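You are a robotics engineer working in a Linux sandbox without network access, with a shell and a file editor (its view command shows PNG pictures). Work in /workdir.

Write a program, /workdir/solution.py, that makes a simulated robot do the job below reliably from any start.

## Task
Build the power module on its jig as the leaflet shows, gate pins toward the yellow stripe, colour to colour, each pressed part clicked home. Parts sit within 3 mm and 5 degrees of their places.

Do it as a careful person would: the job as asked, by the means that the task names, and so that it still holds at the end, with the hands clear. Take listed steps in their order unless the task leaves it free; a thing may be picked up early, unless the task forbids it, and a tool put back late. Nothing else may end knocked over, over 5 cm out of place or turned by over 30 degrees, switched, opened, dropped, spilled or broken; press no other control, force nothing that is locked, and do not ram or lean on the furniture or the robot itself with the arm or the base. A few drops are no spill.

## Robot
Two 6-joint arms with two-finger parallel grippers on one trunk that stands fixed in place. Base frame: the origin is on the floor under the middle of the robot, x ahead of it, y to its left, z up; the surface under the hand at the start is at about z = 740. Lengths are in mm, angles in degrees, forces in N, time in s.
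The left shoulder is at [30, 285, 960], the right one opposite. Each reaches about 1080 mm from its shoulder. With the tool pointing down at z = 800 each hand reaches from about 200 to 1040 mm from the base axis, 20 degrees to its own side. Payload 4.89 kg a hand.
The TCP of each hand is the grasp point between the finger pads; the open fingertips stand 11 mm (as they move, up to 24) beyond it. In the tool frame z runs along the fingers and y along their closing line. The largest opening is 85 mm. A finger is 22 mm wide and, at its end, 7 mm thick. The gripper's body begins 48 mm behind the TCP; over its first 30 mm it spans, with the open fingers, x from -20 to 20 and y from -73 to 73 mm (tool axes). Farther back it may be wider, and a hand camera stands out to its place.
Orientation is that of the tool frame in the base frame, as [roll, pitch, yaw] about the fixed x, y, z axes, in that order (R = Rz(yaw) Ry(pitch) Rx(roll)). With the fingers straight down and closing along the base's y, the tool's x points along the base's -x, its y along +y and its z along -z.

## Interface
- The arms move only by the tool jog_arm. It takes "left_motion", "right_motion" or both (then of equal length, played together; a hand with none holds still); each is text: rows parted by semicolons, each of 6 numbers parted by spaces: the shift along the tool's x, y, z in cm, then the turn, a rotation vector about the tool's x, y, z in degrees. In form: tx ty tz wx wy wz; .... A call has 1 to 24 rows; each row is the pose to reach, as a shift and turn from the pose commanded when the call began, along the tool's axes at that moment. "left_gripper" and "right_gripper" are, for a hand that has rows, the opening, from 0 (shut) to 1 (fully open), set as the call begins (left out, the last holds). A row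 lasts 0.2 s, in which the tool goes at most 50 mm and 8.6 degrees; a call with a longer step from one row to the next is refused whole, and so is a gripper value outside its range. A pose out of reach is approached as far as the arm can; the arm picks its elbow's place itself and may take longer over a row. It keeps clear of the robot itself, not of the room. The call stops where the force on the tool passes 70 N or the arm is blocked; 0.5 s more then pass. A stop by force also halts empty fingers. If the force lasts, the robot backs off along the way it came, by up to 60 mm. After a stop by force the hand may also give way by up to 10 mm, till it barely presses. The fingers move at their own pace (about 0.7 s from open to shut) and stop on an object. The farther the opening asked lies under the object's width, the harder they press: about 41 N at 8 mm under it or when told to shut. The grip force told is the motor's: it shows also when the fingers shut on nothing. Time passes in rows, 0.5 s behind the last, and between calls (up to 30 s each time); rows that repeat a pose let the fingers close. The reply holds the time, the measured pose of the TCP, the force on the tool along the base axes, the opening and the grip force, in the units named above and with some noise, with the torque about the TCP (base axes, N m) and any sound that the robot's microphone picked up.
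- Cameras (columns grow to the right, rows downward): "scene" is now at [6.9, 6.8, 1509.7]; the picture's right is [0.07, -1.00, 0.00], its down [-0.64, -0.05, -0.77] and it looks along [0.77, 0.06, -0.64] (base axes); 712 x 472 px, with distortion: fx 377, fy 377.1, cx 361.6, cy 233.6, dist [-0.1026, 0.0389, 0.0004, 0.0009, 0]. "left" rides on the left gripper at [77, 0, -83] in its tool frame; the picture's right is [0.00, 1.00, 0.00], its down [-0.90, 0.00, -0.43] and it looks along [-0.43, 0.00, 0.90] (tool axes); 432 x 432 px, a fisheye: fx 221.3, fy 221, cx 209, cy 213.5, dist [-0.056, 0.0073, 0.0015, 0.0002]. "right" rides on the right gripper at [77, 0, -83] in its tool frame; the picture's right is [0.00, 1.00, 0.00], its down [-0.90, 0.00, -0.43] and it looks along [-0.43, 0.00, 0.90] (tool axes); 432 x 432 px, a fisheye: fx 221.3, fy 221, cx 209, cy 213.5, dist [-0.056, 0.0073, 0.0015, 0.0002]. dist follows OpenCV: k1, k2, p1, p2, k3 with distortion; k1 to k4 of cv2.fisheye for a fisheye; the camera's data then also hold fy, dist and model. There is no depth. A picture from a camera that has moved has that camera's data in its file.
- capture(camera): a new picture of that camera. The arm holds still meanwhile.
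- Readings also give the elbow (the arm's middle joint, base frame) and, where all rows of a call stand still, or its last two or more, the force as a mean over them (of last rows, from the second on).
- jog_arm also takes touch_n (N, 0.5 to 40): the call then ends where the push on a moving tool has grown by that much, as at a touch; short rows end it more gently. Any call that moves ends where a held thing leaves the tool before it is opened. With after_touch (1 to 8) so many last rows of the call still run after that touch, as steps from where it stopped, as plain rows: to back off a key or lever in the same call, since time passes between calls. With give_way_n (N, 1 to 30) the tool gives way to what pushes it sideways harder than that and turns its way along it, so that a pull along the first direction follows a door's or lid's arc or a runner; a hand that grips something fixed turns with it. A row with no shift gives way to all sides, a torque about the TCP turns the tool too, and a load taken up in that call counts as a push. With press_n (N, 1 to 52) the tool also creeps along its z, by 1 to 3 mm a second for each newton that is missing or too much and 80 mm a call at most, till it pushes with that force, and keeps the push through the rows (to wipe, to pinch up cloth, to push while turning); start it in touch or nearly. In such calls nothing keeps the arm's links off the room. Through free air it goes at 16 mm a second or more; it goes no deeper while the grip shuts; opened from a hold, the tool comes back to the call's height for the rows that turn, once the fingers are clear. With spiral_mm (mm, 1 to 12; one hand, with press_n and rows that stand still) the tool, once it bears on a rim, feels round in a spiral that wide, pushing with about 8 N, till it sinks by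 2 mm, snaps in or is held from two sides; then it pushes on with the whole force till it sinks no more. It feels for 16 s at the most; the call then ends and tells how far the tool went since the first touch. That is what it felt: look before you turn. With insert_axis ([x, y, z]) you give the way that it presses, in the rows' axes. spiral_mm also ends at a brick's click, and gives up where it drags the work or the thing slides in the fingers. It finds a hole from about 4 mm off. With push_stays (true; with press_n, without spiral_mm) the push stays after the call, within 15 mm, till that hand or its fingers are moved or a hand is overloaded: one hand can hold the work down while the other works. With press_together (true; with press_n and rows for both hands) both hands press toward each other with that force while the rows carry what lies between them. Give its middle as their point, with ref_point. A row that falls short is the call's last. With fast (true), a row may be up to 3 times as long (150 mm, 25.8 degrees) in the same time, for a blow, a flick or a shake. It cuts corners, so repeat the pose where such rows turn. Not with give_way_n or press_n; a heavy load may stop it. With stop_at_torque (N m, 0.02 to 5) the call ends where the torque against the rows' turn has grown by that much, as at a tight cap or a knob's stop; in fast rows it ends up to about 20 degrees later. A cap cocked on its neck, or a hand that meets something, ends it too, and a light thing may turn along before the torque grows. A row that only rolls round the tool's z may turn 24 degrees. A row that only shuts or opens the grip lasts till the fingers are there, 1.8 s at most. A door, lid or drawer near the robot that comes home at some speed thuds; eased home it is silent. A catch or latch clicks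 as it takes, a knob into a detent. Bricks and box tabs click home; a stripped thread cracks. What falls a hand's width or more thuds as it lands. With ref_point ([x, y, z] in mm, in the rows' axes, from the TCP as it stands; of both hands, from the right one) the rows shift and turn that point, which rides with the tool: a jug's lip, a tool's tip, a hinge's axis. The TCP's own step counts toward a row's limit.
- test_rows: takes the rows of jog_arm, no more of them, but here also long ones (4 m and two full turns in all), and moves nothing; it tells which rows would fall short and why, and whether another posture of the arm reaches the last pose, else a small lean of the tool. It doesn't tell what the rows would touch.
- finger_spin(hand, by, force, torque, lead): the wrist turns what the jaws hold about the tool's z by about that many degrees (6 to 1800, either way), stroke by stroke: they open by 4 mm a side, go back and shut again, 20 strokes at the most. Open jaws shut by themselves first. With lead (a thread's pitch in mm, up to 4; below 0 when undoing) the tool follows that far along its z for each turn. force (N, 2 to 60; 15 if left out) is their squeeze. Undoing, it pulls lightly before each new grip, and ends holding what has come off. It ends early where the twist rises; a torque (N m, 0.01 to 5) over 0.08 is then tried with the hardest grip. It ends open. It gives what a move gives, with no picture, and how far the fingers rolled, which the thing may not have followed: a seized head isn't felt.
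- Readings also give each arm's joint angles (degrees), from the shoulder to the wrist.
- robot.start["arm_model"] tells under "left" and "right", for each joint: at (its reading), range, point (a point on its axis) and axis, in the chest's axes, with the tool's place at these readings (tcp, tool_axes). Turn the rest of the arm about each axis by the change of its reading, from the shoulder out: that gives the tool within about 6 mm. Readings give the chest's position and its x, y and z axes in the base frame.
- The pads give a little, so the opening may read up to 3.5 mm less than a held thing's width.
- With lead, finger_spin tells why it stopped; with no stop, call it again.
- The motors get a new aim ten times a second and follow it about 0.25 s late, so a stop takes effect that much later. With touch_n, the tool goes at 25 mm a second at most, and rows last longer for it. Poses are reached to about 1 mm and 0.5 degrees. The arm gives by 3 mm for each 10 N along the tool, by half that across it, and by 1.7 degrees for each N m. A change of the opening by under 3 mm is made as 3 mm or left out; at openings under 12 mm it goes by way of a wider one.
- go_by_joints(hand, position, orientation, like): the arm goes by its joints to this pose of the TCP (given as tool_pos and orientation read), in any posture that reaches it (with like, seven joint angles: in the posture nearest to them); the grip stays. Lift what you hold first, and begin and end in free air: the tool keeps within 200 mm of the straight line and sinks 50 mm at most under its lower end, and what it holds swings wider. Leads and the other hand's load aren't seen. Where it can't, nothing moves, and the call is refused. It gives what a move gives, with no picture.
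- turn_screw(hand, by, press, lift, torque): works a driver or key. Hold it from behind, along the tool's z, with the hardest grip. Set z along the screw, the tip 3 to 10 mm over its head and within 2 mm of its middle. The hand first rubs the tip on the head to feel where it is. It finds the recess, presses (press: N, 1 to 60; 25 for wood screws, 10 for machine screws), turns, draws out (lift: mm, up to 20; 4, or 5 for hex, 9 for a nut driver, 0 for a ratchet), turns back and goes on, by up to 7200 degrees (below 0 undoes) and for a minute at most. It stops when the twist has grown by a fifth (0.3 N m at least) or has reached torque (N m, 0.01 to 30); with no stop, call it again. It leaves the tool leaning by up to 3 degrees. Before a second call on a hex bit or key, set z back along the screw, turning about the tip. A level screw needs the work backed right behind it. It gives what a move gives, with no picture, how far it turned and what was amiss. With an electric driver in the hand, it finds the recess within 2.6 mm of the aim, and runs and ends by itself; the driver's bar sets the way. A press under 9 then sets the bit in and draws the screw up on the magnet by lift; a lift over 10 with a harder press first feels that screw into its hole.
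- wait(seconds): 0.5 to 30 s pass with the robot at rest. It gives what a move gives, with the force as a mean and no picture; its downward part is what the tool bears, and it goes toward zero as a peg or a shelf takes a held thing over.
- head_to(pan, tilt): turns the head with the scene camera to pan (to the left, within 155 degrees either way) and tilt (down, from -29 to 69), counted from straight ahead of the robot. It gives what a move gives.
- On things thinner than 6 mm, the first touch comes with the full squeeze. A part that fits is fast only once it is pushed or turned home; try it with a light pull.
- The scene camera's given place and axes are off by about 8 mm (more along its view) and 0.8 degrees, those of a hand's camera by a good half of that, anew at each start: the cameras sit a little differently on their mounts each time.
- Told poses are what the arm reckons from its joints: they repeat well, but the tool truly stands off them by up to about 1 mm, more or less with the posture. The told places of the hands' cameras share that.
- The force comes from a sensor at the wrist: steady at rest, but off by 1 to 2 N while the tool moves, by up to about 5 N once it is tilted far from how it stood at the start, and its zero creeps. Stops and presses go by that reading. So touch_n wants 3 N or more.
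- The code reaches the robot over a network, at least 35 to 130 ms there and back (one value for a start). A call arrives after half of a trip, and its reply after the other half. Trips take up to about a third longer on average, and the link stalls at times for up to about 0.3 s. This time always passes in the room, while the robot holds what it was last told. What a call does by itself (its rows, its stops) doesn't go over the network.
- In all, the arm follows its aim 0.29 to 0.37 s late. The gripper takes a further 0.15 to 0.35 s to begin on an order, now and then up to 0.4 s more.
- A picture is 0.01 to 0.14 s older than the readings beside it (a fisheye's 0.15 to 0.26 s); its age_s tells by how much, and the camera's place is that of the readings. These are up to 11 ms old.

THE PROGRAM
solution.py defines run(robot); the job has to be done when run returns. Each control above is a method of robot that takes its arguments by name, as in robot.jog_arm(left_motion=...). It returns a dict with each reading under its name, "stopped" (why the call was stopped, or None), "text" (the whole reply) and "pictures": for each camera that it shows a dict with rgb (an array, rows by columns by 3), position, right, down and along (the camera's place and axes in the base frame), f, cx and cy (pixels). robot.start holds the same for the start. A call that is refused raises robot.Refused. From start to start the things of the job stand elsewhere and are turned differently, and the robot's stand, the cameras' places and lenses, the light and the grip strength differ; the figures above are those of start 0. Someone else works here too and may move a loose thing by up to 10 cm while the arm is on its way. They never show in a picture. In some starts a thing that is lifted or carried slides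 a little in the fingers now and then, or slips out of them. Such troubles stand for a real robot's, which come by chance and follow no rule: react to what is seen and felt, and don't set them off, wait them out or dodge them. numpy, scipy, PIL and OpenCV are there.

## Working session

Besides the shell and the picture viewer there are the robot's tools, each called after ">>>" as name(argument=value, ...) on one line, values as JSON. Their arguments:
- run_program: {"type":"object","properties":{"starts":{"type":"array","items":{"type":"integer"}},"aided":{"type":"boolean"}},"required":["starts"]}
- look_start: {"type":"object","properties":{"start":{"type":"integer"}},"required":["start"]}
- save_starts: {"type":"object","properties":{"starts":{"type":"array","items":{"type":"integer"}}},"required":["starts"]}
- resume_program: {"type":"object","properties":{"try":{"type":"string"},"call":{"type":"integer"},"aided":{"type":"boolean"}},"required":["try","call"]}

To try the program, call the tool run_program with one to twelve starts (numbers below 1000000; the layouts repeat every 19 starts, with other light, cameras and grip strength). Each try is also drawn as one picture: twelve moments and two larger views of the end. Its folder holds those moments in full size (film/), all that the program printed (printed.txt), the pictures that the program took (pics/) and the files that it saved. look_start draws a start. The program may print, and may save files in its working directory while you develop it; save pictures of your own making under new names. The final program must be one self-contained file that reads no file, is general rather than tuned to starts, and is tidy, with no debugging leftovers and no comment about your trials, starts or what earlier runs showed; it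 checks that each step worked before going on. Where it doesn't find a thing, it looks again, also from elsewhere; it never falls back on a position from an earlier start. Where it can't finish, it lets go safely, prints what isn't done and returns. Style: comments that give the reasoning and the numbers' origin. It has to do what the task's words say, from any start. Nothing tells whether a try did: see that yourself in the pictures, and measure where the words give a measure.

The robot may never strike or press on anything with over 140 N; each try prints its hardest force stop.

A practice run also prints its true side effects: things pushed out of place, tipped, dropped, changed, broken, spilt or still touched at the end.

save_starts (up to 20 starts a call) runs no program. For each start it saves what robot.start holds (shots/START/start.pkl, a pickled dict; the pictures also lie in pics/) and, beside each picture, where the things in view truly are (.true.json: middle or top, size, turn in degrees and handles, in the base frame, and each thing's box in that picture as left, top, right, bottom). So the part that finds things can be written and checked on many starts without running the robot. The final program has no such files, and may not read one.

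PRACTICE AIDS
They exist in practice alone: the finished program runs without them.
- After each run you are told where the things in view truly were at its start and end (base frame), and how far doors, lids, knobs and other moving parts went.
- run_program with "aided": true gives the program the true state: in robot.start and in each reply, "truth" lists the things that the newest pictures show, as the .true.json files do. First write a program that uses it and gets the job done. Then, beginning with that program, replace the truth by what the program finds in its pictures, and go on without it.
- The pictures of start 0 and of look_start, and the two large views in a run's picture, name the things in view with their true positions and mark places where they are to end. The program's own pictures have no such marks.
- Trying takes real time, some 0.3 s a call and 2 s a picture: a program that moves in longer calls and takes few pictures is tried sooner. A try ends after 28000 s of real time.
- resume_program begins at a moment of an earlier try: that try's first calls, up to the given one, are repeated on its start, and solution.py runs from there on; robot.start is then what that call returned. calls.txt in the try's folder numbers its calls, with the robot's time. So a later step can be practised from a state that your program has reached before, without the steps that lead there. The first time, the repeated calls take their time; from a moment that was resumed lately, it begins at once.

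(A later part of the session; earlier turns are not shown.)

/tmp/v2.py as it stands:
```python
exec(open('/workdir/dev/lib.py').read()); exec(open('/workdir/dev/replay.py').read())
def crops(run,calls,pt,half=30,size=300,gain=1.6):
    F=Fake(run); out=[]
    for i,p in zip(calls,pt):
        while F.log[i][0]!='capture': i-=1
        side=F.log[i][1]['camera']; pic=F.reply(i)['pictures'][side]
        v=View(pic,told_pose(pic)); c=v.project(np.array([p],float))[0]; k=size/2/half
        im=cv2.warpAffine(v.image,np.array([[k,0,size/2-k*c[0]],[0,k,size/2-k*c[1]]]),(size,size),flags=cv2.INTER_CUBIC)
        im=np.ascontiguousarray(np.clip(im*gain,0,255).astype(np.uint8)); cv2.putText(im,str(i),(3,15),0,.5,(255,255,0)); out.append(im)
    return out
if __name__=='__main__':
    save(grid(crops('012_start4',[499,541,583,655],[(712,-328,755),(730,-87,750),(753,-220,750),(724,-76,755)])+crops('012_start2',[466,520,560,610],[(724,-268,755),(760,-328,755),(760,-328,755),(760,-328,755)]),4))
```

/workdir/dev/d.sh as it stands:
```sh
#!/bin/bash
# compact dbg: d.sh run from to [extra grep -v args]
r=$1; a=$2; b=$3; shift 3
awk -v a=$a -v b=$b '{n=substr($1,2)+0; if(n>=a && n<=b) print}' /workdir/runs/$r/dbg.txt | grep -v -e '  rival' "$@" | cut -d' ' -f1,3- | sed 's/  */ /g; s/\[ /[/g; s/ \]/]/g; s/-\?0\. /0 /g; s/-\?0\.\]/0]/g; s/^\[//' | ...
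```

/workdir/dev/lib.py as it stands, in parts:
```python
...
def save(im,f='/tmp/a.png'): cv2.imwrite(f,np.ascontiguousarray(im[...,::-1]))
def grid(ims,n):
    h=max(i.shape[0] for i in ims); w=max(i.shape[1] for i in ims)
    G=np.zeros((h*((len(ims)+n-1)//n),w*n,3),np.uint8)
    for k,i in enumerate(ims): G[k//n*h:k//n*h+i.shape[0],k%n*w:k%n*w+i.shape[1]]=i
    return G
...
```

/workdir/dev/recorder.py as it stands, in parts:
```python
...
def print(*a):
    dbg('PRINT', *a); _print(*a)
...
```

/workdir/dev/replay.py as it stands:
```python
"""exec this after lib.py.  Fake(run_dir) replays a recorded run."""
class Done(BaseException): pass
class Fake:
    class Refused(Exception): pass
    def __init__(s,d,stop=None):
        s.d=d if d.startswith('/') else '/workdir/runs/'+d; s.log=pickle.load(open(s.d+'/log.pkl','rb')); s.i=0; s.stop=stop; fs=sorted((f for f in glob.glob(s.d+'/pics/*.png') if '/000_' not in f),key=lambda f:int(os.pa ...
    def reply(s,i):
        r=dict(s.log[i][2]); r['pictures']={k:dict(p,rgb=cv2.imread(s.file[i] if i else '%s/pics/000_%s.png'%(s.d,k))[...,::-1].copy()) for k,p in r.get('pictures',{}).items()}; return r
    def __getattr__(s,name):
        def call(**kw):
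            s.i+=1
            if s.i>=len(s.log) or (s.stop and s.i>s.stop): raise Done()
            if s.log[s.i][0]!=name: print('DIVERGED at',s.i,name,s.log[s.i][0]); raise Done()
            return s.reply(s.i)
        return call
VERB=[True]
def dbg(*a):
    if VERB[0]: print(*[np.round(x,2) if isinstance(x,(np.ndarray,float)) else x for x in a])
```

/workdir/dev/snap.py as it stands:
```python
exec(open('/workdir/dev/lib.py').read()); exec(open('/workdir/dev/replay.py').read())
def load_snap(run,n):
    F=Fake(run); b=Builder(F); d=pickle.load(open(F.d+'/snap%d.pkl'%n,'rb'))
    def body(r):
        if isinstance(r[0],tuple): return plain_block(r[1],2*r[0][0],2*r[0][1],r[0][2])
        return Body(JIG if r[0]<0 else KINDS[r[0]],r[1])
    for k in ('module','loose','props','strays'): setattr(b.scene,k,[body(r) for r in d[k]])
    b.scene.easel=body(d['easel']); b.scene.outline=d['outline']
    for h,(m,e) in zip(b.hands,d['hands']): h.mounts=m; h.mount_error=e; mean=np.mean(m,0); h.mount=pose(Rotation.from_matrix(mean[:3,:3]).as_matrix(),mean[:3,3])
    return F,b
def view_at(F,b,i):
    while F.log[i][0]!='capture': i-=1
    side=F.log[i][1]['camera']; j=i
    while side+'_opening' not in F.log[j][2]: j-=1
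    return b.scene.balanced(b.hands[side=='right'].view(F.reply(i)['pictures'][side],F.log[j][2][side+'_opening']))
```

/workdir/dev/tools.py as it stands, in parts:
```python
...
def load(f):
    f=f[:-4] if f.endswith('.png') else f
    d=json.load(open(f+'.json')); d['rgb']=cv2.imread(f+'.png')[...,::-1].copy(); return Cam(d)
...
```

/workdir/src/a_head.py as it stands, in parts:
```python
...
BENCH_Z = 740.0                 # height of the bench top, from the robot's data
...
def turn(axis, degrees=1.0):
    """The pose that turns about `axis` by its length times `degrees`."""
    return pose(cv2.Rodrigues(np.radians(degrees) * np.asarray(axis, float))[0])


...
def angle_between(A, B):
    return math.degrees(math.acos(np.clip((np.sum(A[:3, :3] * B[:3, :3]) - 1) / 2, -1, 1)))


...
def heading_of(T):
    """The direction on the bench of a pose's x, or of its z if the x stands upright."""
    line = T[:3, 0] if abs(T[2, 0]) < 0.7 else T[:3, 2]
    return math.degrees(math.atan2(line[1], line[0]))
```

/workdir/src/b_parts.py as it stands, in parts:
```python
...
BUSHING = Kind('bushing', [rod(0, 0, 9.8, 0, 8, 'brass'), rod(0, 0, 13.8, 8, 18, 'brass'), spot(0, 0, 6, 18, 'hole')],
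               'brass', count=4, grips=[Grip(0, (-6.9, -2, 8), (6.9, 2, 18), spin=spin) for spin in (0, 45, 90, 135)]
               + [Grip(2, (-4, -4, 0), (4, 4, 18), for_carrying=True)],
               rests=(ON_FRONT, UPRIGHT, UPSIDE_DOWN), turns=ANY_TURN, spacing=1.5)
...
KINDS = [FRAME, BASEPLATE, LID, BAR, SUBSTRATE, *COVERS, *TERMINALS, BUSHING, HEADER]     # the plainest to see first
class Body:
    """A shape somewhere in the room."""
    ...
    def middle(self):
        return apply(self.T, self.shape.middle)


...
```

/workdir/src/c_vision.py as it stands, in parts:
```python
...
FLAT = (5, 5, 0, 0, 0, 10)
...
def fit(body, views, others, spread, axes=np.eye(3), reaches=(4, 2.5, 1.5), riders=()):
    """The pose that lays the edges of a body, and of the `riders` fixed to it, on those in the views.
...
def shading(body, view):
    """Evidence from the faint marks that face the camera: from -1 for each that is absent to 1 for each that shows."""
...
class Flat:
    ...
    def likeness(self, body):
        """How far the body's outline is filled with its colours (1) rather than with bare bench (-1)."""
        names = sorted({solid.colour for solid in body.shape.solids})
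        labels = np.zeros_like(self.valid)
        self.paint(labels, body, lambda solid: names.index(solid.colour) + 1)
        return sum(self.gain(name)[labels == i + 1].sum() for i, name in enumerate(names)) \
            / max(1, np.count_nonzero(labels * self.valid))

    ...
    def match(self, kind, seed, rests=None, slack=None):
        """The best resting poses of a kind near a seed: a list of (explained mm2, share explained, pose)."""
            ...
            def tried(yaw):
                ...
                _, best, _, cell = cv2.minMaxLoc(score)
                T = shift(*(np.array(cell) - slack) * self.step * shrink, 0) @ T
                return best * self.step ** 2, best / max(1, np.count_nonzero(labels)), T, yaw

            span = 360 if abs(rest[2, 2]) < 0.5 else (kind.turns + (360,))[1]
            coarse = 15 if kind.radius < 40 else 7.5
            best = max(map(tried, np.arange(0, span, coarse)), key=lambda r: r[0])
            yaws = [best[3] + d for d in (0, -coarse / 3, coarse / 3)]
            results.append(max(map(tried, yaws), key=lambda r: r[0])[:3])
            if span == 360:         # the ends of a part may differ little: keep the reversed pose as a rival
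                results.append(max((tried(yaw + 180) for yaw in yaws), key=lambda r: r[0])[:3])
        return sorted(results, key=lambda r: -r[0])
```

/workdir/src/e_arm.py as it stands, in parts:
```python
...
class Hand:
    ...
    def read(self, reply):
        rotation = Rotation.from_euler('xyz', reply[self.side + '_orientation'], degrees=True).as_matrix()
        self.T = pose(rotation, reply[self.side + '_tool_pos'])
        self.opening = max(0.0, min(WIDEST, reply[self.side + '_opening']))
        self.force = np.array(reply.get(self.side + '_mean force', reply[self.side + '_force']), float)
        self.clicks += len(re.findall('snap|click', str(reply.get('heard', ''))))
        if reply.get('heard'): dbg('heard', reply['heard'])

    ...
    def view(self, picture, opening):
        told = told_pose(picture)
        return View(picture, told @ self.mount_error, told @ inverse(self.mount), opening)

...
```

>>> run_program(starts=[2,4])

```text
start 2: the program ran to its end; ended at 1278 s after 742 calls; force stops 0; side effects: none; picture: runs/015_start2/film.png
truly, at the start (base frame, mm): module baseplate middle [944.0, 327.0, 754.0], turned -119.0 degrees; case frame middle [807.0, 311.0, 749.0], turned 84.0 degrees; die substrate middle [703.0, 429.0, 758.0], turned -159.0 degrees; die substrate middle [744.0, 160.0, 758.0], turned -17.0 degrees; die substrate middle [689.0, 22.0, 758.0], turned 97.0 degrees; corner bushing middle [678.0, 290.0, 747.0], turned -63.0 degrees; corner bushing middle [707.0, -56.0, 747.0], turned 149.0 degrees; corner bushing middle [742.0, -154.0, 747.0], turned -112.0 degrees; corner bushing middle [747.0, -47.0, 747.0], turned 94.0 degrees; gate pin header middle [869.0, -497.0, 743.0], turned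 -51.0 degrees; gate pin header middle [713.0, -309.0, 743.0], turned 79.0 degrees; gate pin header middle [822.0, -328.0, 743.0], turned 47.0 degrees; red supply terminal middle [798.0, -133.0, 759.0], turned -94.0 degrees; blue supply terminal middle [666.0, -203.0, 759.0], turned -109.0 degrees; module lid middle [916.0, -257.0, 755.0], turned -102.0 degrees; orange lug cover middle [650.0, -413.0, 745.0], turned 136.0 degrees
truly, at the end (base frame, mm): case frame middle [820.0, -1.0, 770.0], turned -90.0 degrees; die substrate middle [824.0, -42.0, 781.0], turned -90.0 degrees; corner bushing middle [836.0, 87.0, 772.0], turned 137.0 degrees; corner bushing middle [804.0, 87.0, 772.0], turned 114.0 degrees; corner bushing middle [804.0, -89.0, 772.0], turned 88.0 degrees; corner bushing middle [836.0, -89.0, 772.0], turned 7.0 degrees; gate pin header middle [797.0, -43.0, 782.0], turned 90.0 degrees; gate pin header middle [797.0, 41.0, 782.0], turned 90.0 degrees; gate pin header middle [797.0, -1.0, 782.0], turned -90.0 degrees; red supply terminal middle [824.0, 67.0, 788.0], turned -90.0 degrees; blue supply terminal middle [825.0, -69.0, 788.0], turned 90.0 degrees; module lid middle [826.0, -1.0, 782.0], turned -90.0 degrees; orange lug cover middle [835.0, 41.0, 795.0], turned -90.0 degrees; green lug cover middle [835.0, -1.0, 795.0], turned 89.0 degrees; yellow lug cover middle [834.0, -43.0, 795.0], turned 89.0 degrees; shorting bar middle [797.0, -1.0, 794.0], turned 91.0 degrees
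missing []

start 4: the program ran to its end; ended at 1807 s after 964 calls; force stops 0; side effects: none; picture: runs/015_start4/film.png
truly, at the start (base frame, mm): module baseplate middle [903.0, 242.0, 754.0], turned -96.0 degrees; case frame middle [776.0, 243.0, 749.0], turned -64.0 degrees; die substrate middle [654.0, 203.0, 758.0], turned 173.0 degrees; die substrate middle [739.0, 417.0, 758.0], turned 170.0 degrees; die substrate middle [682.0, -105.0, 758.0], turned -44.0 degrees; corner bushing middle [757.0, -134.0, 747.0], turned -12.0 degrees; corner bushing middle [656.0, 80.0, 747.0], turned 61.0 degrees; corner bushing middle [889.0, 11.0, 747.0], turned 62.0 degrees; corner bushing middle [873.0, 119.0, 747.0], turned 84.0 degrees; gate pin header middle [770.0, -261.0, 743.0], turned 85.0 degrees; gate pin header middle [658.0, -470.0, 743.0], turned 27.0 degrees; gate pin header middle [744.0, -92.0, 743.0], turned 168.0 degrees; red supply terminal middle [842.0, -247.0, 759.0], turned -116.0 degrees; blue supply terminal middle [762.0, -301.0, 759.0], turned -76.0 degrees; module lid middle [937.0, -335.0, 755.0], turned -66.0 degrees; orange lug cover middle [931.0, -475.0, 745.0], turned 97.0 degrees
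truly, at the end (base frame, mm): module baseplate middle [820.0, -50.0, 760.0], turned 90.0 degrees; case frame middle [821.0, -50.0, 770.0], turned -90.0 degrees; die substrate middle [826.0, -93.0, 781.0], turned -90.0 degrees; corner bushing middle [805.0, -138.0, 772.0], turned -163.0 degrees; corner bushing middle [837.0, 38.0, 772.0], turned 14.0 degrees; corner bushing middle [837.0, -138.0, 772.0], turned 123.0 degrees; corner bushing middle [805.0, 38.0, 772.0], turned -26.0 degrees; gate pin header middle [798.0, -92.0, 782.0], turned 90.0 degrees; gate pin header middle [798.0, -8.0, 782.0], turned -90.0 degrees; gate pin header middle [798.0, -50.0, 782.0], turned -90.0 degrees; red supply terminal middle [825.0, 18.0, 788.0], turned 90.0 degrees; blue supply terminal middle [825.0, -118.0, 788.0], turned 90.0 degrees; module lid middle [827.0, -50.0, 782.0], turned -90.0 degrees; orange lug cover middle [835.0, -8.0, 795.0], turned 90.0 degrees; green lug cover middle [835.0, -50.0, 795.0], turned -90.0 degrees; yellow lug cover middle [755.0, -235.0, 745.0], turned 30.0 degrees
missing []
the yellow cover slipped out of the fingers
the yellow cover seems to have been moved
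the yellow cover does not go into its seat
the yellow cover does not go into its seat
the yellow cover does not go into its seat
CRASH Traceback (most recent call last):
  File "solution.py", line 1665, in run
    try: _inner(_REC)
         ~~~~~~^^^^^^
  File "solution.py", line 1631, in run
    b.fit_part(seat)
    ~~~~~~~~~~^^^^^^
  File "solution.py", line 1609, in fit_part
    raise Setback('gave up')
<run_path>.Setback: gave up
```

```bash
cd /workdir && n=$(grep -n '===== 11' runs/015_start2/dbg.txt | sed 's/.*\[\([0-9]*\) .*/\1/'); dev/d.sh 015_start2 $n 900 -e 'hover fit' -e 'at grasp' -e tracked -e 'set down' -e plan | cut -c1-130;  n=$(grep '===== 14' runs/015_start4/dbg.txt | sed 's/\[\([0-9]*\) .*/\1/'); echo; dev/d.sh 015_start4 $n 860 -e 'at grasp' -e tracked | cut -c1-130
```

```text
394 module 0.95 [-0.65 -0.85 0] 0.09
394 check 0.98 [-0.76 -0.21 0] -0.32
394 ===== 11 header
419 module 0.97 [0.82 -0.17 0] -0.15
421 feel [-0.52 0.31 1.5] F [-0.2 0.1 1.4] o 6.8
428 heard snap
428 press 30 True 1.72 0.02 [-7.74 -4.27 24.35] 0.0 [9. 9.] clicks 1
429 HOME True
432 module 0.95 [-0.46 0.56 0] 0.2
432 check 1.0 [-0.18 -0.47 0] -0.04
432 ===== 12 header
458 module 0.79 [0.31 0.22 0] 0.1
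460 feel [0.25 -0.23 8.8] F [0.3 -0.2 1.2] o 6.8
462 spiral [0.2, 0.2, -7.5] | stopped in row 3 (right hand): it sank and bears again, or is held from two sides; the commanded pos
469 heard snap
469 press 30 True 1.82 0.22 [-2.64 -2.52 24.18] 0.0 [9. 9.] clicks 1
470 HOME True
473 module 0.94 [0.15 -0.25 0] -0.15
473 check 1.0 [0.06 0.09 0] -0.17
473 ===== 13 header
498 module 0.87 [-0.55 0.2 0] -0.04
500 feel [-0.49 0.06 9.] F [0.2 0.3 1.3] o 6.8
502 heard snap
502 spiral [0.4, -0.4, -9.0] | heard: snap | stopped in row 3 (right hand): it sank and bears again, or is held from two sides; th
509 press 30 True 0.42 -0.08 [-8.44 -2.49 25.14] 0.0 [9. 9.] clicks 1
510 HOME True
513 module 0.94 [0.52 -0.2 0] 0.04
513 check 0.94 [0.15 -0.3 0] -0.75
513 ===== 14 lid
524 in hand 0.82 [-0.11 -0.21 0.66] [-0.1 0.09 0.02]
524 module 0.98 [-0.18 -0.85 0] -0.13
526 feel [0.23 0.31 7.01] F [0.2 -0.1 1.9] o 46.9
533 heard snap
533 press 30 True 1.82 0.42 [-5.71 -2.38 24.36] 0.0 [2.45 3.45 2.45 3.45] clicks 1
534 HOME True
537 module 0.86 [0.04 0.87 0] -0.14
537 check 0.85 [0.09 -0.01 0] -0.34
537 ===== 15 orange cover
562 module 0.8 [0.73 0.41 0] 0.06
564 feel [0.06 -0.45 1.2] F [-0.1 -0.1 1.] o 11.2
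571 heard snap
571 press 30 True 1.72 0.02 [-4.97 -2.01 23.41] 0.0 [4. 4. 4. 4.] clicks 1
572 HOME True
574 module 0.89 [-0.88 -0.43 0] -0.12
574 check 1.0 [0.04 -0.26 0] 0.16
574 ===== 16 green cover
632 module 0.9 [0.11 -0.54 0] 0.1
634 feel [0.45 0.01 1.3] F [0.2 0.4 1.7] o 10.8
641 heard snap
641 press 30 True 1.82 0.02 [-3.64 -2.22 23.85] 0.0 [4. 4. 4. 4.] clicks 1
642 HOME True
644 module 0.76 [0.26 -0.73 0] 0.1
644 check 1.0 [0.55 -0.61 0] -0.75
644 ===== 17 yellow cover
698 module 0.85 [-0.29 -0.1 0] -0.04
700 feel [-0.84 -0.4 3.1] F [-0.8 1.6 0.9] o 11.2
707 heard snap
707 press 30 True 1.82 0.02 [-5.8 -4.22 23.89] 0.0 [4. 4. 4. 4.] clicks 1
708 HOME True
710 module 0.83 [-0.04 0.95 0] 0.07
710 check 1.0 [0.14 -0.75 0] -0.98
710 ===== 18 shorting bar
721 in hand 0.41 [-1.13 1.53 19.11] [-0.12 6.94 -0.58]
721 module 0.83 [-0.31 -0.2 0] 0.05
723 feel [0.11 -0.2 -5.48] F [0.3 0.6 0.6] o 10.8
727 in hand 0.9 [1.37 -1.42 -21.79] [0.56 -15.19 0.07]
727 module 0.88 [0.37 0.38 0] -0.04
729 feel [0.39 0.06 10.35] F [0.1 -0.4 1.6] o 10.8
731 spiral [-1.2, -2.3, -5.8] | stopped in row 3 (right hand): it sank and bears again, or is held from two sides; the commanded p
738 heard snap
738 press 30 True 1.92 0.52 [-6.29 -3.21 24.16] 0.0 [5. 5. 5. 5.] clicks 1
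739 HOME True
741 module 0.81 [-0.1 -1.06 0] 0.06
741 check 0.85 [0.63 0.11 0] 0.91
742 cpu 89.0

594 module 0.94 [0.24 0.38 0] 0.09
594 check 1.0 [0.07 -0.31 0] 0.89
594 ===== 14 lid
594 plan lid stops 0 right w 47.0 lean 0.0 0.0 to [826.37 -50.59 779.] merit -0.18 2
596 plan lid stops 0 right w 47.0 lean 0.0 0.0 to [826.37 -50.59 779.] merit -0.18 2
598 hover fit True 0.82 1.82 [936.28 -333.93 755.]
605 in hand 0.76 [-1.18 -0.03 0.96] [-0.77 0.12 0.32]
605 module 0.93 [0.06 -0.34 0] -0.04
607 feel [-0.49 -0.29 0.87] F [-0.7 -0.6 1.8] o 46.8
614 heard snap
614 press 30 True 1.62 0.42 [-5.49 -2.63 23.97] 0.0 [2.45 3.45 2.45 3.45] clicks 1
615 HOME True
618 module 0.85 [-0.05 0.86 0] 0.04
618 check 0.87 [0.33 -0.09 0] 0.06
618 ===== 15 orange cover
618 plan orange cover stops 1 right w 22.0 lean 30.0 60.0 to [760 -232. 740] merit 2.17 14
621 plan orange cover stops 2 right w 22.0 lean 0.0 0.0 to [755.25 -223.77 745.5] merit 4.88 111
623 hover fit True 1.0 1.96 [931.4 -474.69 745.5]
631 set down True 0.1 [0 -0.2 1.2]
632 plan orange cover stops 1 right w 22.0 lean 60.0 30.0 to [760 -232. 740] merit 2.58 20
635 plan orange cover stops 1 right w 22.0 lean 60.0 30.0 to [760 -232. 740] merit 2.58 20
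637 hover fit True 1.0 1.96 [760.17 -231.85 745.5]
645 set down True -0.24 [-0.5 -0.3 1.5]
646 plan orange cover stops 0 right w 11.0 lean 0.0 0.0 to [835.1 -7.87 785.] merit 2.27 2
650 plan orange cover stops 0 right w 11.0 lean 0.0 0.0 to [835.1 -7.87 785.] merit 2.27 2
652 hover fit True 0.99 1.94 [760.02 -231.92 749.5]
659 module 0.91 [-0.22 0.12 0] -0.02
661 feel [-0.06 0.26 1.] F [0.2 -0.4 1.8] o 10.8
668 heard snap
668 press 30 True 1.52 -0.38 [-5.8 -2.94 23.73] 0.0 [4. 4. 4. 4.] clicks 1
669 HOME True
671 module 0.88 [0.19 -0.11 0] -0.11
671 check 1.0 [0.12 0.08 0] 0.48
671 ===== 16 green cover
671 plan green cover stops 1 left w 22.0 lean 45.0 45.0 to [700 -76. 740] merit 0.71 15
674 plan green cover stops 1 left w 22.0 lean 45.0 45.0 to [700 -76. 740] merit 1.0 15
676 hover fit True 0.61 1.11 [919.42 -103.95 745.5]
684 set down True 0.4 [-0.1 0.2 0.2]
685 plan green cover stops 0 right w 11.0 lean 0.0 0.0 to [835.05 -50.1 785.] merit 2.27 2
689 plan green cover stops 0 right w 11.0 lean 0.0 0.0 to [835.05 -50.1 785.] merit 2.27 2
691 hover fit True 0.72 1.84 [700.44 -75.05 749.5]
697 module 0.92 [0.32 0.42 0] -0.1
699 feel [0.01 0.13 1.2] F [0 0 1.9] o 10.8
706 heard snap
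706 press 30 True 1.62 -0.08 [-5.92 -3.03 23.93] 0.0 [4. 4. 4. 4.] clicks 1
707 HOME True
709 module 0.84 [-0.12 0.02 0] 0.15
709 check 1.0 [0.1 -0.12 0] -0.48
709 ===== 17 yellow cover
709 plan yellow cover stops 1 right w 22.0 lean 37.5 52.5 to [760 -256. 740] merit 2.18 19
711 plan yellow cover stops 1 right w 22.0 lean 52.5 37.5 to [760 -256. 740] merit 2.44 20
713 hover fit True 1.0 1.98 [836.93 -392.78 745.5]
718 PRINT the yellow cover slipped out of the fingers
722 plan yellow cover stops 2 right w 22.0 lean 30.0 60.0 to [764.75 -240.23 745.5] merit 2.67 55
725 plan yellow cover stops 2 right w 22.0 lean 30.0 60.0 to [764.75 -240.23 745.5] merit 2.7 55
727 hover fit True 0.84 1.65 [792.92 -230.77 749.5]
736 set down True 0.29 [0.8 -1.7 1.]
737 plan yellow cover stops 1 right w 22.0 lean 52.5 37.5 to [760 -232. 740] merit 2.42 20
741 plan yellow cover stops 1 right w 22.0 lean 30.0 60.0 to [760 -232. 740] merit 2.11 16
746 hover fit True 0.53 1.37 [762.41 -232.39 745.5]
754 set down True 3.35 [0.7 -1.9 0.8]
755 plan yellow cover stops 0 right w 11.0 lean 0.0 0.0 to [835.17 -91.86 785.] merit 2.27 2
759 plan yellow cover stops 1 right w 22.0 lean 52.5 37.5 to [760 -232. 740] merit 2.42 20
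763 hover fit True 0.24 0.63 [761.4 -235.78 745.5]
763 PRINT the yellow cover seems to have been moved
765 plan yellow cover stops 1 right w 22.0 lean 52.5 37.5 to [760 -232. 740] merit 2.43 20
767 plan yellow cover stops 2 right w 22.0 lean 60.0 30.0 to [768.23 -236.75 745.5] merit 2.77 104
771 hover fit True 0.48 1.12 [761.23 -231.56 749.5]
780 set down True -0.03 [0.1 -1. 1.2]
781 plan yellow cover stops 1 right w 22.0 lean 52.5 37.5 to [760 -232. 740] merit 2.57 20
785 plan yellow cover stops 1 right w 22.0 lean 52.5 37.5 to [760 -232. 740] merit 2.57 20
787 hover fit True 0.52 1.41 [759.55 -233.37 745.5]
795 set down True 3.1 [1.6 0 1.2]
796 plan yellow cover stops 0 right w 11.0 lean 0.0 0.0 to [835.17 -91.86 785.] merit 2.27 2
800 plan yellow cover stops 0 right w 11.0 lean 0.0 0.0 to [835.17 -91.86 785.] merit 2.27 2
802 hover fit True 0.73 1.58 [759.73 -232.25 749.5]
809 module 0.88 [-0.01 -0.34 0] -0.08
811 feel [-0.04 0.01 15.1] F [-0.1 -0.2 1.7] o 10.8
813 spiral [1.8, -2.1, 0.0] [1.69 1.96 14.8] F [-0.28 -0.31 8.28] o 10.8
817 module 0.9 [0.13 -0.69 0] -0.01
819 feel [0.17 -0.01 15.] F [-0.4 -0.3 2.] o 10.8
821 spiral [0.0, -2.9, 0.0] [2.91 0.46 14.6] F [-0.49 -0.09 8.26] o 10.8
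825 module 0.91 [-0.26 0.05 0] 0.05
827 feel [-0.12 -0.16 15.] F [-0.4 0.1 1.2] o 10.8
829 spiral [1.7, -1.9, 0.1] [1.5 1.91 14.8] F [-0.14 -0.33 8.28] o 10.8
829 PRINT the yellow cover does not go into its seat
835 set down True -0.1 [0 0.4 1.1]
837 plan yellow cover stops 0 right w 11.0 lean 0.0 0.0 to [835. -92.85 785.] merit 2.27 2
839 plan yellow cover stops 0 right w 11.0 lean 0.0 0.0 to [835. -92.85 785.] merit 2.27 2
841 hover fit True 0.83 1.69 [761.34 -232.04 749.5]
848 module 0.88 [0.27 0.01 0] -0.06
850 feel [0.29 0.38 15.] F [-0.3 -0.5 1.1] o 10.8
852 spiral [1.9, -2.6, 0.0] [2.87 2.85 15.] F [-0.33 -0.47 8.24] o 10.8
856 module 0.92 [-0.14 0.34 0] -0.02
858 feel [-0.76 0.27 15.] F [-0.4 -0.3 1.5] o 10.8
860 spiral [-0.3, -2.9, 0.0] [2.61 0.48 14.9] F [-0.26 -0.51 8.27] o 10.8
```

View /workdir/runs/015_start2/film.png

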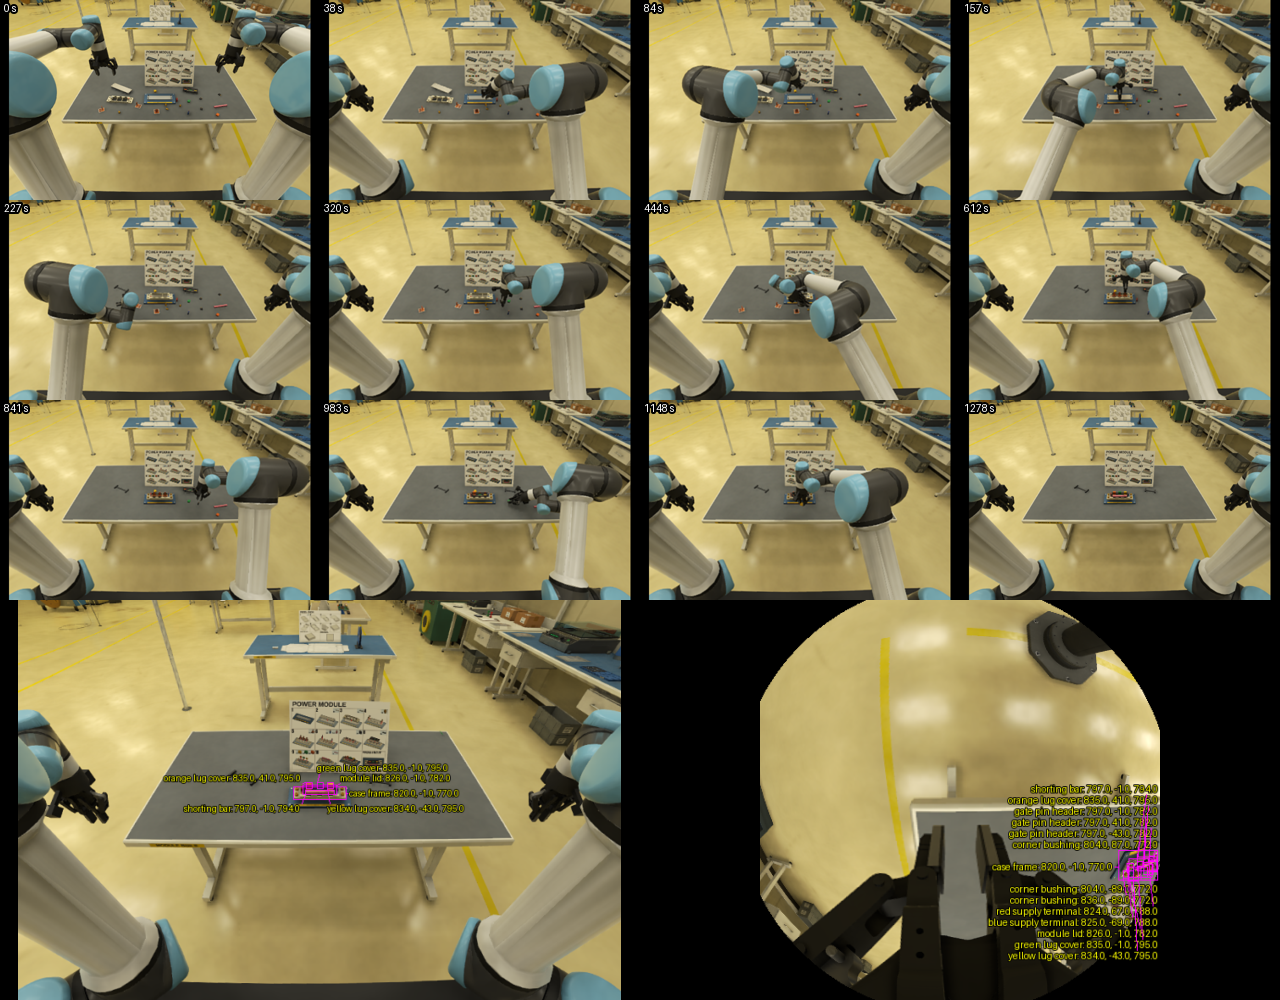

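```bash
cd /workdir && grep -a 'rival yellow' runs/015_start4/dbg.txt | sed 's/  */ /g' | awk '{n=substr($1,2)+0; if (n>700 && n<840) print}' | cut -d' ' -f1,6- | cut -c1-120; cat > /tmp/v3.py <<'E'
exec(open('/tmp/v2.py').read().split("if __name__")[0])
A=(793,-231,750);B=(761,-233,748)
save(grid(crops('015_start4',[713,722,725,727,741,746,759,763,767,771,785,787,800,802,839],[(837,-393,745),A,A,A,B,B,B,B,B,B,B,B,B,B,B],half=28,size=320,gain=1.3),5))
E
python /tmp/v3.py
```

```text
[711 0.82 1.0 1.0 -0.32 [ 836.92 -392.85 745.5 ] 143.61 [0. 1. 0.]
[711 0.82 1.0 1.0 1.0 [ 836.92 -392.85 745.5 ] -36.39 [0. 1. 0.]
[722 0.47 1.0 0.51 -0.98 [ 796.42 -231.7 745.5 ] 70.01 [0. 1. 0.]
[722 0.47 1.0 0.51 -0.98 [ 796.42 -231.7 745.5 ] -109.99 [0. 1. 0.]
[722 0.47 0.84 0.86 0.0 [ 792.42 -231.42 749.5 ] 70.05 [0. 0. 1.]
[722 0.47 0.84 0.86 0.98 [ 792.41 -231.42 749.5 ] 70.05 [ 0. 0. -1.]
[725 0.47 1.0 0.21 -1.0 [ 792.35 -231.32 745.5 ] 43.08 [0. 1. 0.]
[725 0.47 1.0 0.21 -1.0 [ 792.35 -231.31 745.5 ] -136.91 [0. 1. 0.]
[725 0.47 0.91 1.0 0.0 [ 792.85 -230.82 749.5 ] 68.49 [0. 0. 1.]
[725 0.47 0.91 1.0 1.0 [ 792.85 -230.82 749.5 ] 68.49 [ 0. 0. -1.]
[741 0.82 1.0 0.48 -0.34 [ 762.37 -232.39 745.5 ] 119.53 [0. 1. 0.]
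[741 0.82 1.0 0.48 -0.86 [ 762.37 -232.39 745.5 ] -60.47 [0. 1. 0.]
[759 0.61 1.0 0.43 -0.64 [ 761.27 -235.84 745.5 ] 30.45 [0. 1. 0.]
[759 0.61 1.0 0.43 -0.42 [ 761.27 -235.84 745.5 ] -149.55 [0. 1. 0.]
[767 0.58 1.0 0.43 -0.68 [ 757.48 -229.57 745.5 ] 29.91 [0. 1. 0.]
[767 0.58 1.0 0.43 -0.7 [ 757.48 -229.57 745.5 ] -150.09 [0. 1. 0.]
[767 0.58 0.87 0.76 0.0 [ 761.17 -231.73 749.5 ] 30.45 [0. 0. 1.]
[767 0.58 0.87 0.76 0.07 [ 761.17 -231.73 749.5 ] 30.45 [ 0. 0. -1.]
[785 0.84 1.0 0.48 -1.0 [ 759.44 -233.35 745.5 ] 59.89 [0. 1. 0.]
[785 0.84 1.0 0.48 -0.44 [ 759.44 -233.35 745.5 ] -120.11 [0. 1. 0.]
[800 0.59 1.0 0.43 -0.68 [ 760.92 -235.71 745.5 ] -0.08 [0. 1. 0.]
[800 0.59 1.0 0.43 -0.57 [ 760.92 -235.71 745.5 ] 179.92 [0. 1. 0.]
[800 0.59 0.94 0.79 0.0 [ 758.86 -232.15 749.5 ] 0.26 [0. 0. 1.]
[800 0.59 0.94 0.79 -0.53 [ 758.86 -232.15 749.5 ] 0.26 [ 0. 0. -1.]
[839 0.63 1.0 0.43 -0.93 [ 759.28 -235.55 745.5 ] -0.74 [0. 1. 0.]
[839 0.63 1.0 0.43 -0.68 [ 759.28 -235.55 745.5 ] 179.26 [0. 1. 0.]
[839 0.63 0.89 0.76 0.0 [ 758.71 -231.98 749.5 ] -0.27 [0. 0. 1.]
[839 0.63 0.89 0.76 -0.23 [ 758.71 -231.98 749.5 ] -0.27 [ 0. 0. -1.]
```

View /tmp/a.png

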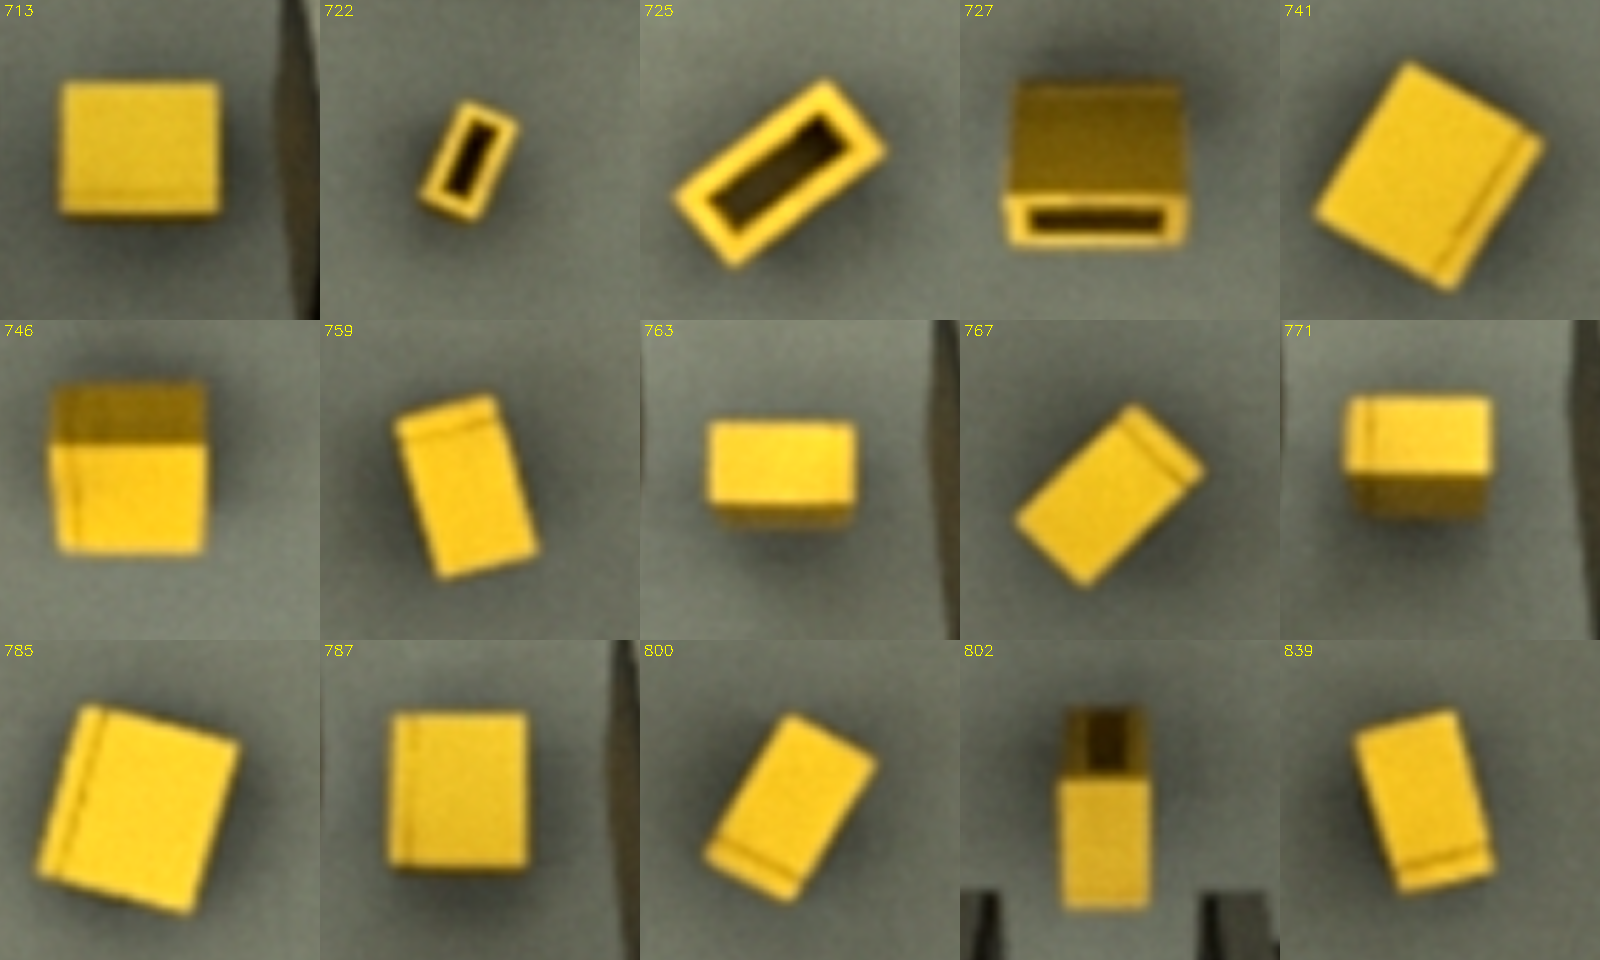

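```bash
cd /workdir && python - <<'E'
p='src/c_vision.py'; s=open(p).read()
old=s[s.index("            results.append(max(map(tried, yaws), key=lambda r: r[0])[:3])"):s.index("        return sorted(results, key=lambda r: -r[0])")]
s=s.replace(old,'''            for turned in range(0, span, 180 if kind.large else 90):    # the sides of a part may differ little
                results.append(max((tried(yaw + turned) for yaw in yaws), key=lambda r: r[0])[:3])
''')
open(p,'w').write(s)
E
cat > /tmp/t11.py <<'E'
import sys,re
exec(open('/workdir/dev/snap.py').read()); VERB[0]=False
from multiprocessing import Pool
def job(run):
    out=[]; F=Fake(run); seen=set()
    snaps=sorted((pickle.load(open(f,'rb'))['call'],int(re.findall(r'snap(\d+)',f)[0])) for f in glob.glob(F.d+'/snap*.pkl'))
    for l in open(F.d+'/dbg.txt'):
        m=re.match(r'\[(\d+) \d+s\]   rival ([a-z ]+) [\d. -]+\[([^\]]*)\]',l)
        if not m: continue
        call,name,p=int(m[1]),m[2],np.array(m[3].split(),float)
        if call<=snaps[0][0] or (call,name) in seen: continue
        seen.add((call,name)); kind=[k for k in KINDS if k.name==name][0]
        if kind.large: continue
        F,b=load_snap(run,[n for c,n in snaps if c<=call][-1]); view=view_at(F,b,call); sc=b.scene
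        sc.loose=[x for x in sc.loose if np.linalg.norm(x.middle[:2]-p[:2])>25]
        flat=sc.flat(view,p,75,(view.eye[2]-BENCH_Z)/230,sc.loose)
        seeds=sorted(flat.seeds(kind),key=lambda s:np.linalg.norm(s-p[:2]))
        if not seeds: out.append((run,call,name,p,None,[])); continue
        rivals=flat.match(kind,seeds[0]); rows=[]
        for area,share,T in rivals:
            if area>0.6*rivals[0][0]:
                body=Body(kind,T); body.T,q=fit(body,[view],sc.bodies,FLAT)
                rows.append((area/rivals[0][0],q,shading(body,view),flat.likeness(body),body.T))
        out.append((run,call,name,p,view.eye,rows))
    return out
if __name__=='__main__':
    with Pool(8) as P: R=sum(P.map(job,sys.argv[1:]),[])
    pickle.dump(R,open('/tmp/rivals.pkl','wb')); print(len(R))
E
nproc; time OMP_NUM_THREADS=1 python /tmp/t11.py 015_start4 015_start2 014_start4 013_start5 013_start2 012_start4 012_start2
cat > /tmp/t12.py <<'E'
exec(open('/workdir/dev/lib.py').read())
R=pickle.load(open('/tmp/rivals.pkl','rb'))
def score(r): return r[0]+r[1]+0.25*r[2]+0.5*r[3]
def rest(T): return 'UP' if T[2,2]>.9 else 'DOWN' if T[2,2]<-.9 else 'FRONT' if abs(T[2,1])>.9 else 'END'
import collections; M=collections.defaultdict(list)
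for run,call,name,p,eye,rows in R:
    if not rows: print(run,call,name,'no seed'); continue
    rows=sorted(rows,key=score,reverse=True); b=rows[0]
    kind=[k for k in KINDS if k.name==name][0]
    o=[r for r in rows[1:] if r[4][:3,2]@b[4][:3,2]<.9 or min(angle_between(r[4],b[4]@turn(Z,a)) for a in kind.turns)>20 and kind is not BUSHING]
    m=score(b)-score(o[0]) if o else 9
    M[name.split()[-1],rest(b[4])].append(round(m,2))
    if m<0.25 or (run=='015_start4' and name=='yellow cover' and call<850): print(run,call,name,'d %.0f h %.0f'%(np.linalg.norm(eye[:2]-p[:2]),eye[2]-740),'m %.2f'%m,*[(rest(r[4]),round(heading_of(r[4])),np.round(r[:4],2).tolist()) for r in [b]+o[:1]])
for k,v in M.items(): print(k,len(v),np.percentile(v,[0,10,50]).round(2))
E
python /tmp/t12.py
```

```text
2
189
015_start4 124 bushing d 1 h 162 m 0.16 ('UP', 12, [1.0, 1.0, 0.0, 0.79]) ('DOWN', 30, [0.82, 1.0, 0.0, 0.82])
015_start4 182 bushing d 2 h 162 m 0.05 ('UP', -17, [0.87, 1.0, 0.0, 0.79]) ('DOWN', 30, [0.79, 1.0, 0.0, 0.86])
015_start4 237 bushing d 0 h 162 m 0.15 ('UP', 7, [1.0, 1.0, 0.0, 0.79]) ('DOWN', 30, [0.84, 1.0, 0.0, 0.82])
015_start4 295 bushing d 4 h 162 m 0.10 ('UP', 18, [1.0, 1.0, 0.0, 0.78]) ('DOWN', 30, [0.86, 1.0, 0.0, 0.85])
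015_start4 650 orange cover d 3 h 162 m 0.22 ('UP', 30, [0.89, 1.0, 0.0, 0.97]) ('DOWN', 30, [0.89, 1.0, -0.86, 0.97])
015_start4 689 green cover d 2 h 161 m 0.10 ('UP', 32, [0.97, 0.44, 0.0, 0.98]) ('DOWN', 32, [0.97, 0.44, -0.41, 0.98])
015_start4 711 yellow cover d 0 h 162 m 0.33 ('FRONT', -36, [1.0, 1.0, 1.0, 0.99]) ('FRONT', 144, [1.0, 1.0, -0.32, 0.99])
015_start4 722 yellow cover d 46 h 260 m 0.25 ('DOWN', 70, [0.86, 0.86, 0.98, 0.8]) ('UP', 70, [0.86, 0.86, 0.0, 0.8])
015_start4 725 yellow cover d 1 h 162 m 0.25 ('DOWN', 68, [0.91, 1.0, 1.0, 0.87]) ('UP', 68, [0.91, 1.0, 0.0, 0.87])
015_start4 741 yellow cover d 2 h 163 m 0.36 ('FRONT', -150, [1.0, 1.0, 1.0, 0.97]) ('FRONT', 30, [1.0, 1.0, -0.45, 0.97])
015_start4 759 yellow cover d 5 h 162 m 0.38 ('END', -150, [0.75, 1.0, 1.0, 0.97]) ('END', 30, [0.75, 1.0, -0.54, 0.97])
015_start4 767 yellow cover d 7 h 163 m 0.35 ('END', -150, [0.78, 1.0, 1.0, 0.97]) ('END', 30, [0.78, 1.0, -0.41, 0.97])
015_start4 785 yellow cover d 2 h 163 m 0.35 ('FRONT', 150, [1.0, 1.0, 1.0, 0.99]) ('FRONT', -30, [1.0, 1.0, -0.42, 0.99])
015_start4 800 yellow cover d 4 h 162 m 0.36 ('END', 0, [0.81, 1.0, 1.0, 0.97]) ('UP', 0, [0.96, 0.79, 0.0, 0.85])
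015_start4 839 yellow cover d 3 h 162 m 0.43 ('END', 0, [0.79, 1.0, 1.0, 0.96]) ('UP', 0, [0.9, 0.76, 0.0, 0.86])
015_start2 123 bushing d 3 h 162 m 0.10 ('UP', 8, [0.93, 1.0, 0.0, 0.8]) ('DOWN', 30, [0.81, 1.0, 0.0, 0.86])
015_start2 162 bushing d 3 h 162 m 0.06 ('UP', 7, [0.89, 1.0, 0.0, 0.79]) ('DOWN', 30, [0.79, 1.0, 0.0, 0.85])
015_start2 201 bushing d 3 h 162 m 0.12 ('UP', -7, [0.95, 1.0, 0.0, 0.8]) ('DOWN', 30, [0.81, 1.0, 0.0, 0.84])
015_start2 252 bushing d 4 h 162 m 0.10 ('UP', 14, [0.89, 1.0, 0.0, 0.79]) ('DOWN', 30, [0.75, 1.0, 0.0, 0.85])
015_start2 554 orange cover d 1 h 162 m 0.12 ('UP', 0, [1.0, 1.0, 0.0, 0.99]) ('DOWN', 0, [1.0, 1.0, -0.46, 0.99])
015_start2 591 green cover d 2 h 162 m 0.05 ('DOWN', 59, [1.0, 0.35, 0.18, 0.98]) ('UP', 59, [1.0, 0.35, 0.0, 0.98])
015_start2 623 green cover d 3 h 162 m 0.19 ('UP', 0, [1.0, 0.5, 0.0, 0.99]) ('DOWN', 0, [1.0, 0.47, -0.63, 0.99])
015_start2 690 yellow cover d 2 h 162 m 0.06 ('UP', -1, [1.0, 1.0, 0.0, 0.99]) ('DOWN', -1, [1.0, 1.0, -0.25, 0.99])
014_start4 126 bushing d 4 h 162 m 0.12 ('UP', -12, [0.95, 1.0, 0.0, 0.79]) ('DOWN', 30, [0.81, 1.0, 0.0, 0.82])
014_start4 187 bushing d 4 h 162 m 0.11 ('UP', -6, [1.0, 1.0, 0.0, 0.79]) ('DOWN', 15, [0.86, 1.0, 0.0, 0.85])
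014_start4 224 header d 44 h 162 m 0.16 ('FRONT', 167, [1.0, 0.39, 0.0, 0.84]) ('FRONT', 84, [0.92, 0.26, 0.0, 0.93])
014_start4 257 bushing d 0 h 162 m 0.14 ('UP', -8, [0.99, 1.0, 0.0, 0.8]) ('DOWN', 30, [0.84, 1.0, 0.0, 0.83])
014_start4 313 bushing d 1 h 162 m 0.12 ('UP', 19, [1.0, 1.0, 0.0, 0.79]) ('DOWN', 30, [0.85, 1.0, 0.0, 0.85])
013_start5 158 bushing d 2 h 162 m 0.09 ('UP', 12, [0.95, 1.0, 0.0, 0.78]) ('DOWN', 30, [0.82, 1.0, 0.0, 0.86])
013_start5 208 bushing d 4 h 162 m 0.13 ('UP', -13, [0.95, 1.0, 0.0, 0.8]) ('DOWN', 30, [0.79, 1.0, 0.0, 0.86])
013_start5 261 bushing d 2 h 162 m 0.05 ('UP', -18, [0.88, 1.0, 0.0, 0.8]) ('DOWN', 30, [0.79, 1.0, 0.0, 0.88])
013_start5 316 bushing d 3 h 162 m 0.09 ('UP', 9, [0.92, 1.0, 0.0, 0.8]) ('DOWN', 15, [0.8, 1.0, 0.0, 0.85])
013_start2 122 bushing d 3 h 162 m 0.12 ('UP', -8, [0.99, 1.0, 0.0, 0.82]) ('DOWN', 5, [0.85, 1.0, 0.0, 0.86])
013_start2 165 bushing d 4 h 161 m 0.09 ('UP', 9, [0.91, 1.0, 0.0, 0.8]) ('DOWN', 15, [0.79, 1.0, 0.0, 0.85])
013_start2 204 bushing d 4 h 162 m 0.11 ('UP', -7, [0.94, 1.0, 0.0, 0.8]) ('DOWN', 15, [0.81, 1.0, 0.0, 0.84])
013_start2 254 bushing d 4 h 162 m 0.08 ('UP', 18, [0.89, 1.0, 0.0, 0.79]) ('DOWN', 15, [0.78, 1.0, 0.0, 0.85])
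012_start4 126 bushing d 1 h 162 m 0.18 ('UP', 12, [1.0, 1.0, 0.0, 0.79]) ('DOWN', -5, [0.8, 1.0, 0.0, 0.82])
012_start4 236 bushing d 5 h 162 m 0.05 ('UP', 12, [0.87, 1.0, 0.0, 0.78]) ('DOWN', 30, [0.78, 1.0, 0.0, 0.86])
012_start4 285 bushing d 1 h 162 m 0.15 ('UP', 18, [1.0, 1.0, 0.0, 0.78]) ('DOWN', 5, [0.83, 1.0, 0.0, 0.82])
012_start4 328 bushing d 3 h 161 m 0.08 ('UP', -12, [0.94, 1.0, 0.0, 0.8]) ('DOWN', -5, [0.82, 1.0, 0.0, 0.86])
012_start4 525 header d 1 h 162 m 0.22 ('FRONT', 168, [1.0, 0.34, 0.0, 0.91]) ('FRONT', 77, [0.88, 0.22, 0.0, 0.93])
012_start2 122 bushing d 4 h 162 m 0.13 ('UP', -18, [0.97, 1.0, 0.0, 0.81]) ('DOWN', 30, [0.81, 1.0, 0.0, 0.85])
012_start2 180 bushing d 3 h 162 m 0.06 ('UP', -13, [0.91, 1.0, 0.0, 0.78]) ('DOWN', 5, [0.81, 1.0, 0.0, 0.85])
012_start2 221 bushing d 5 h 162 m 0.10 ('UP', -6, [0.92, 1.0, 0.0, 0.8]) ('DOWN', 30, [0.8, 1.0, 0.0, 0.84])
012_start2 268 bushing d 3 h 162 m 0.07 ('UP', -13, [0.86, 1.0, 0.0, 0.79]) ('DOWN', 30, [0.75, 1.0, 0.0, 0.86])
012_start2 490 header no seed
('bushing', 'FRONT') 51 [0.34 0.41 0.53]
('bushing', 'UP') 28 [0.05 0.06 0.1 ]
('header', 'FRONT') 28 [0.16 0.3  0.46]
('substrate', 'UP') 22 [0.42 0.46 0.52]
('terminal', 'UP') 19 [0.46 0.72 9.  ]
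('cover', 'FRONT') 13 [0.26 0.3  0.35]
('cover', 'UP') 5 [0.06 0.08 0.12]
('cover', 'DOWN') 3 [0.05 0.09 0.25]
('cover', 'END') 7 [0.35 0.36 0.37]
('header', 'UP') 12 [0.35 0.35 0.46]
real	0m55.404s
user	1m36.852s
sys	0m1.199s
```

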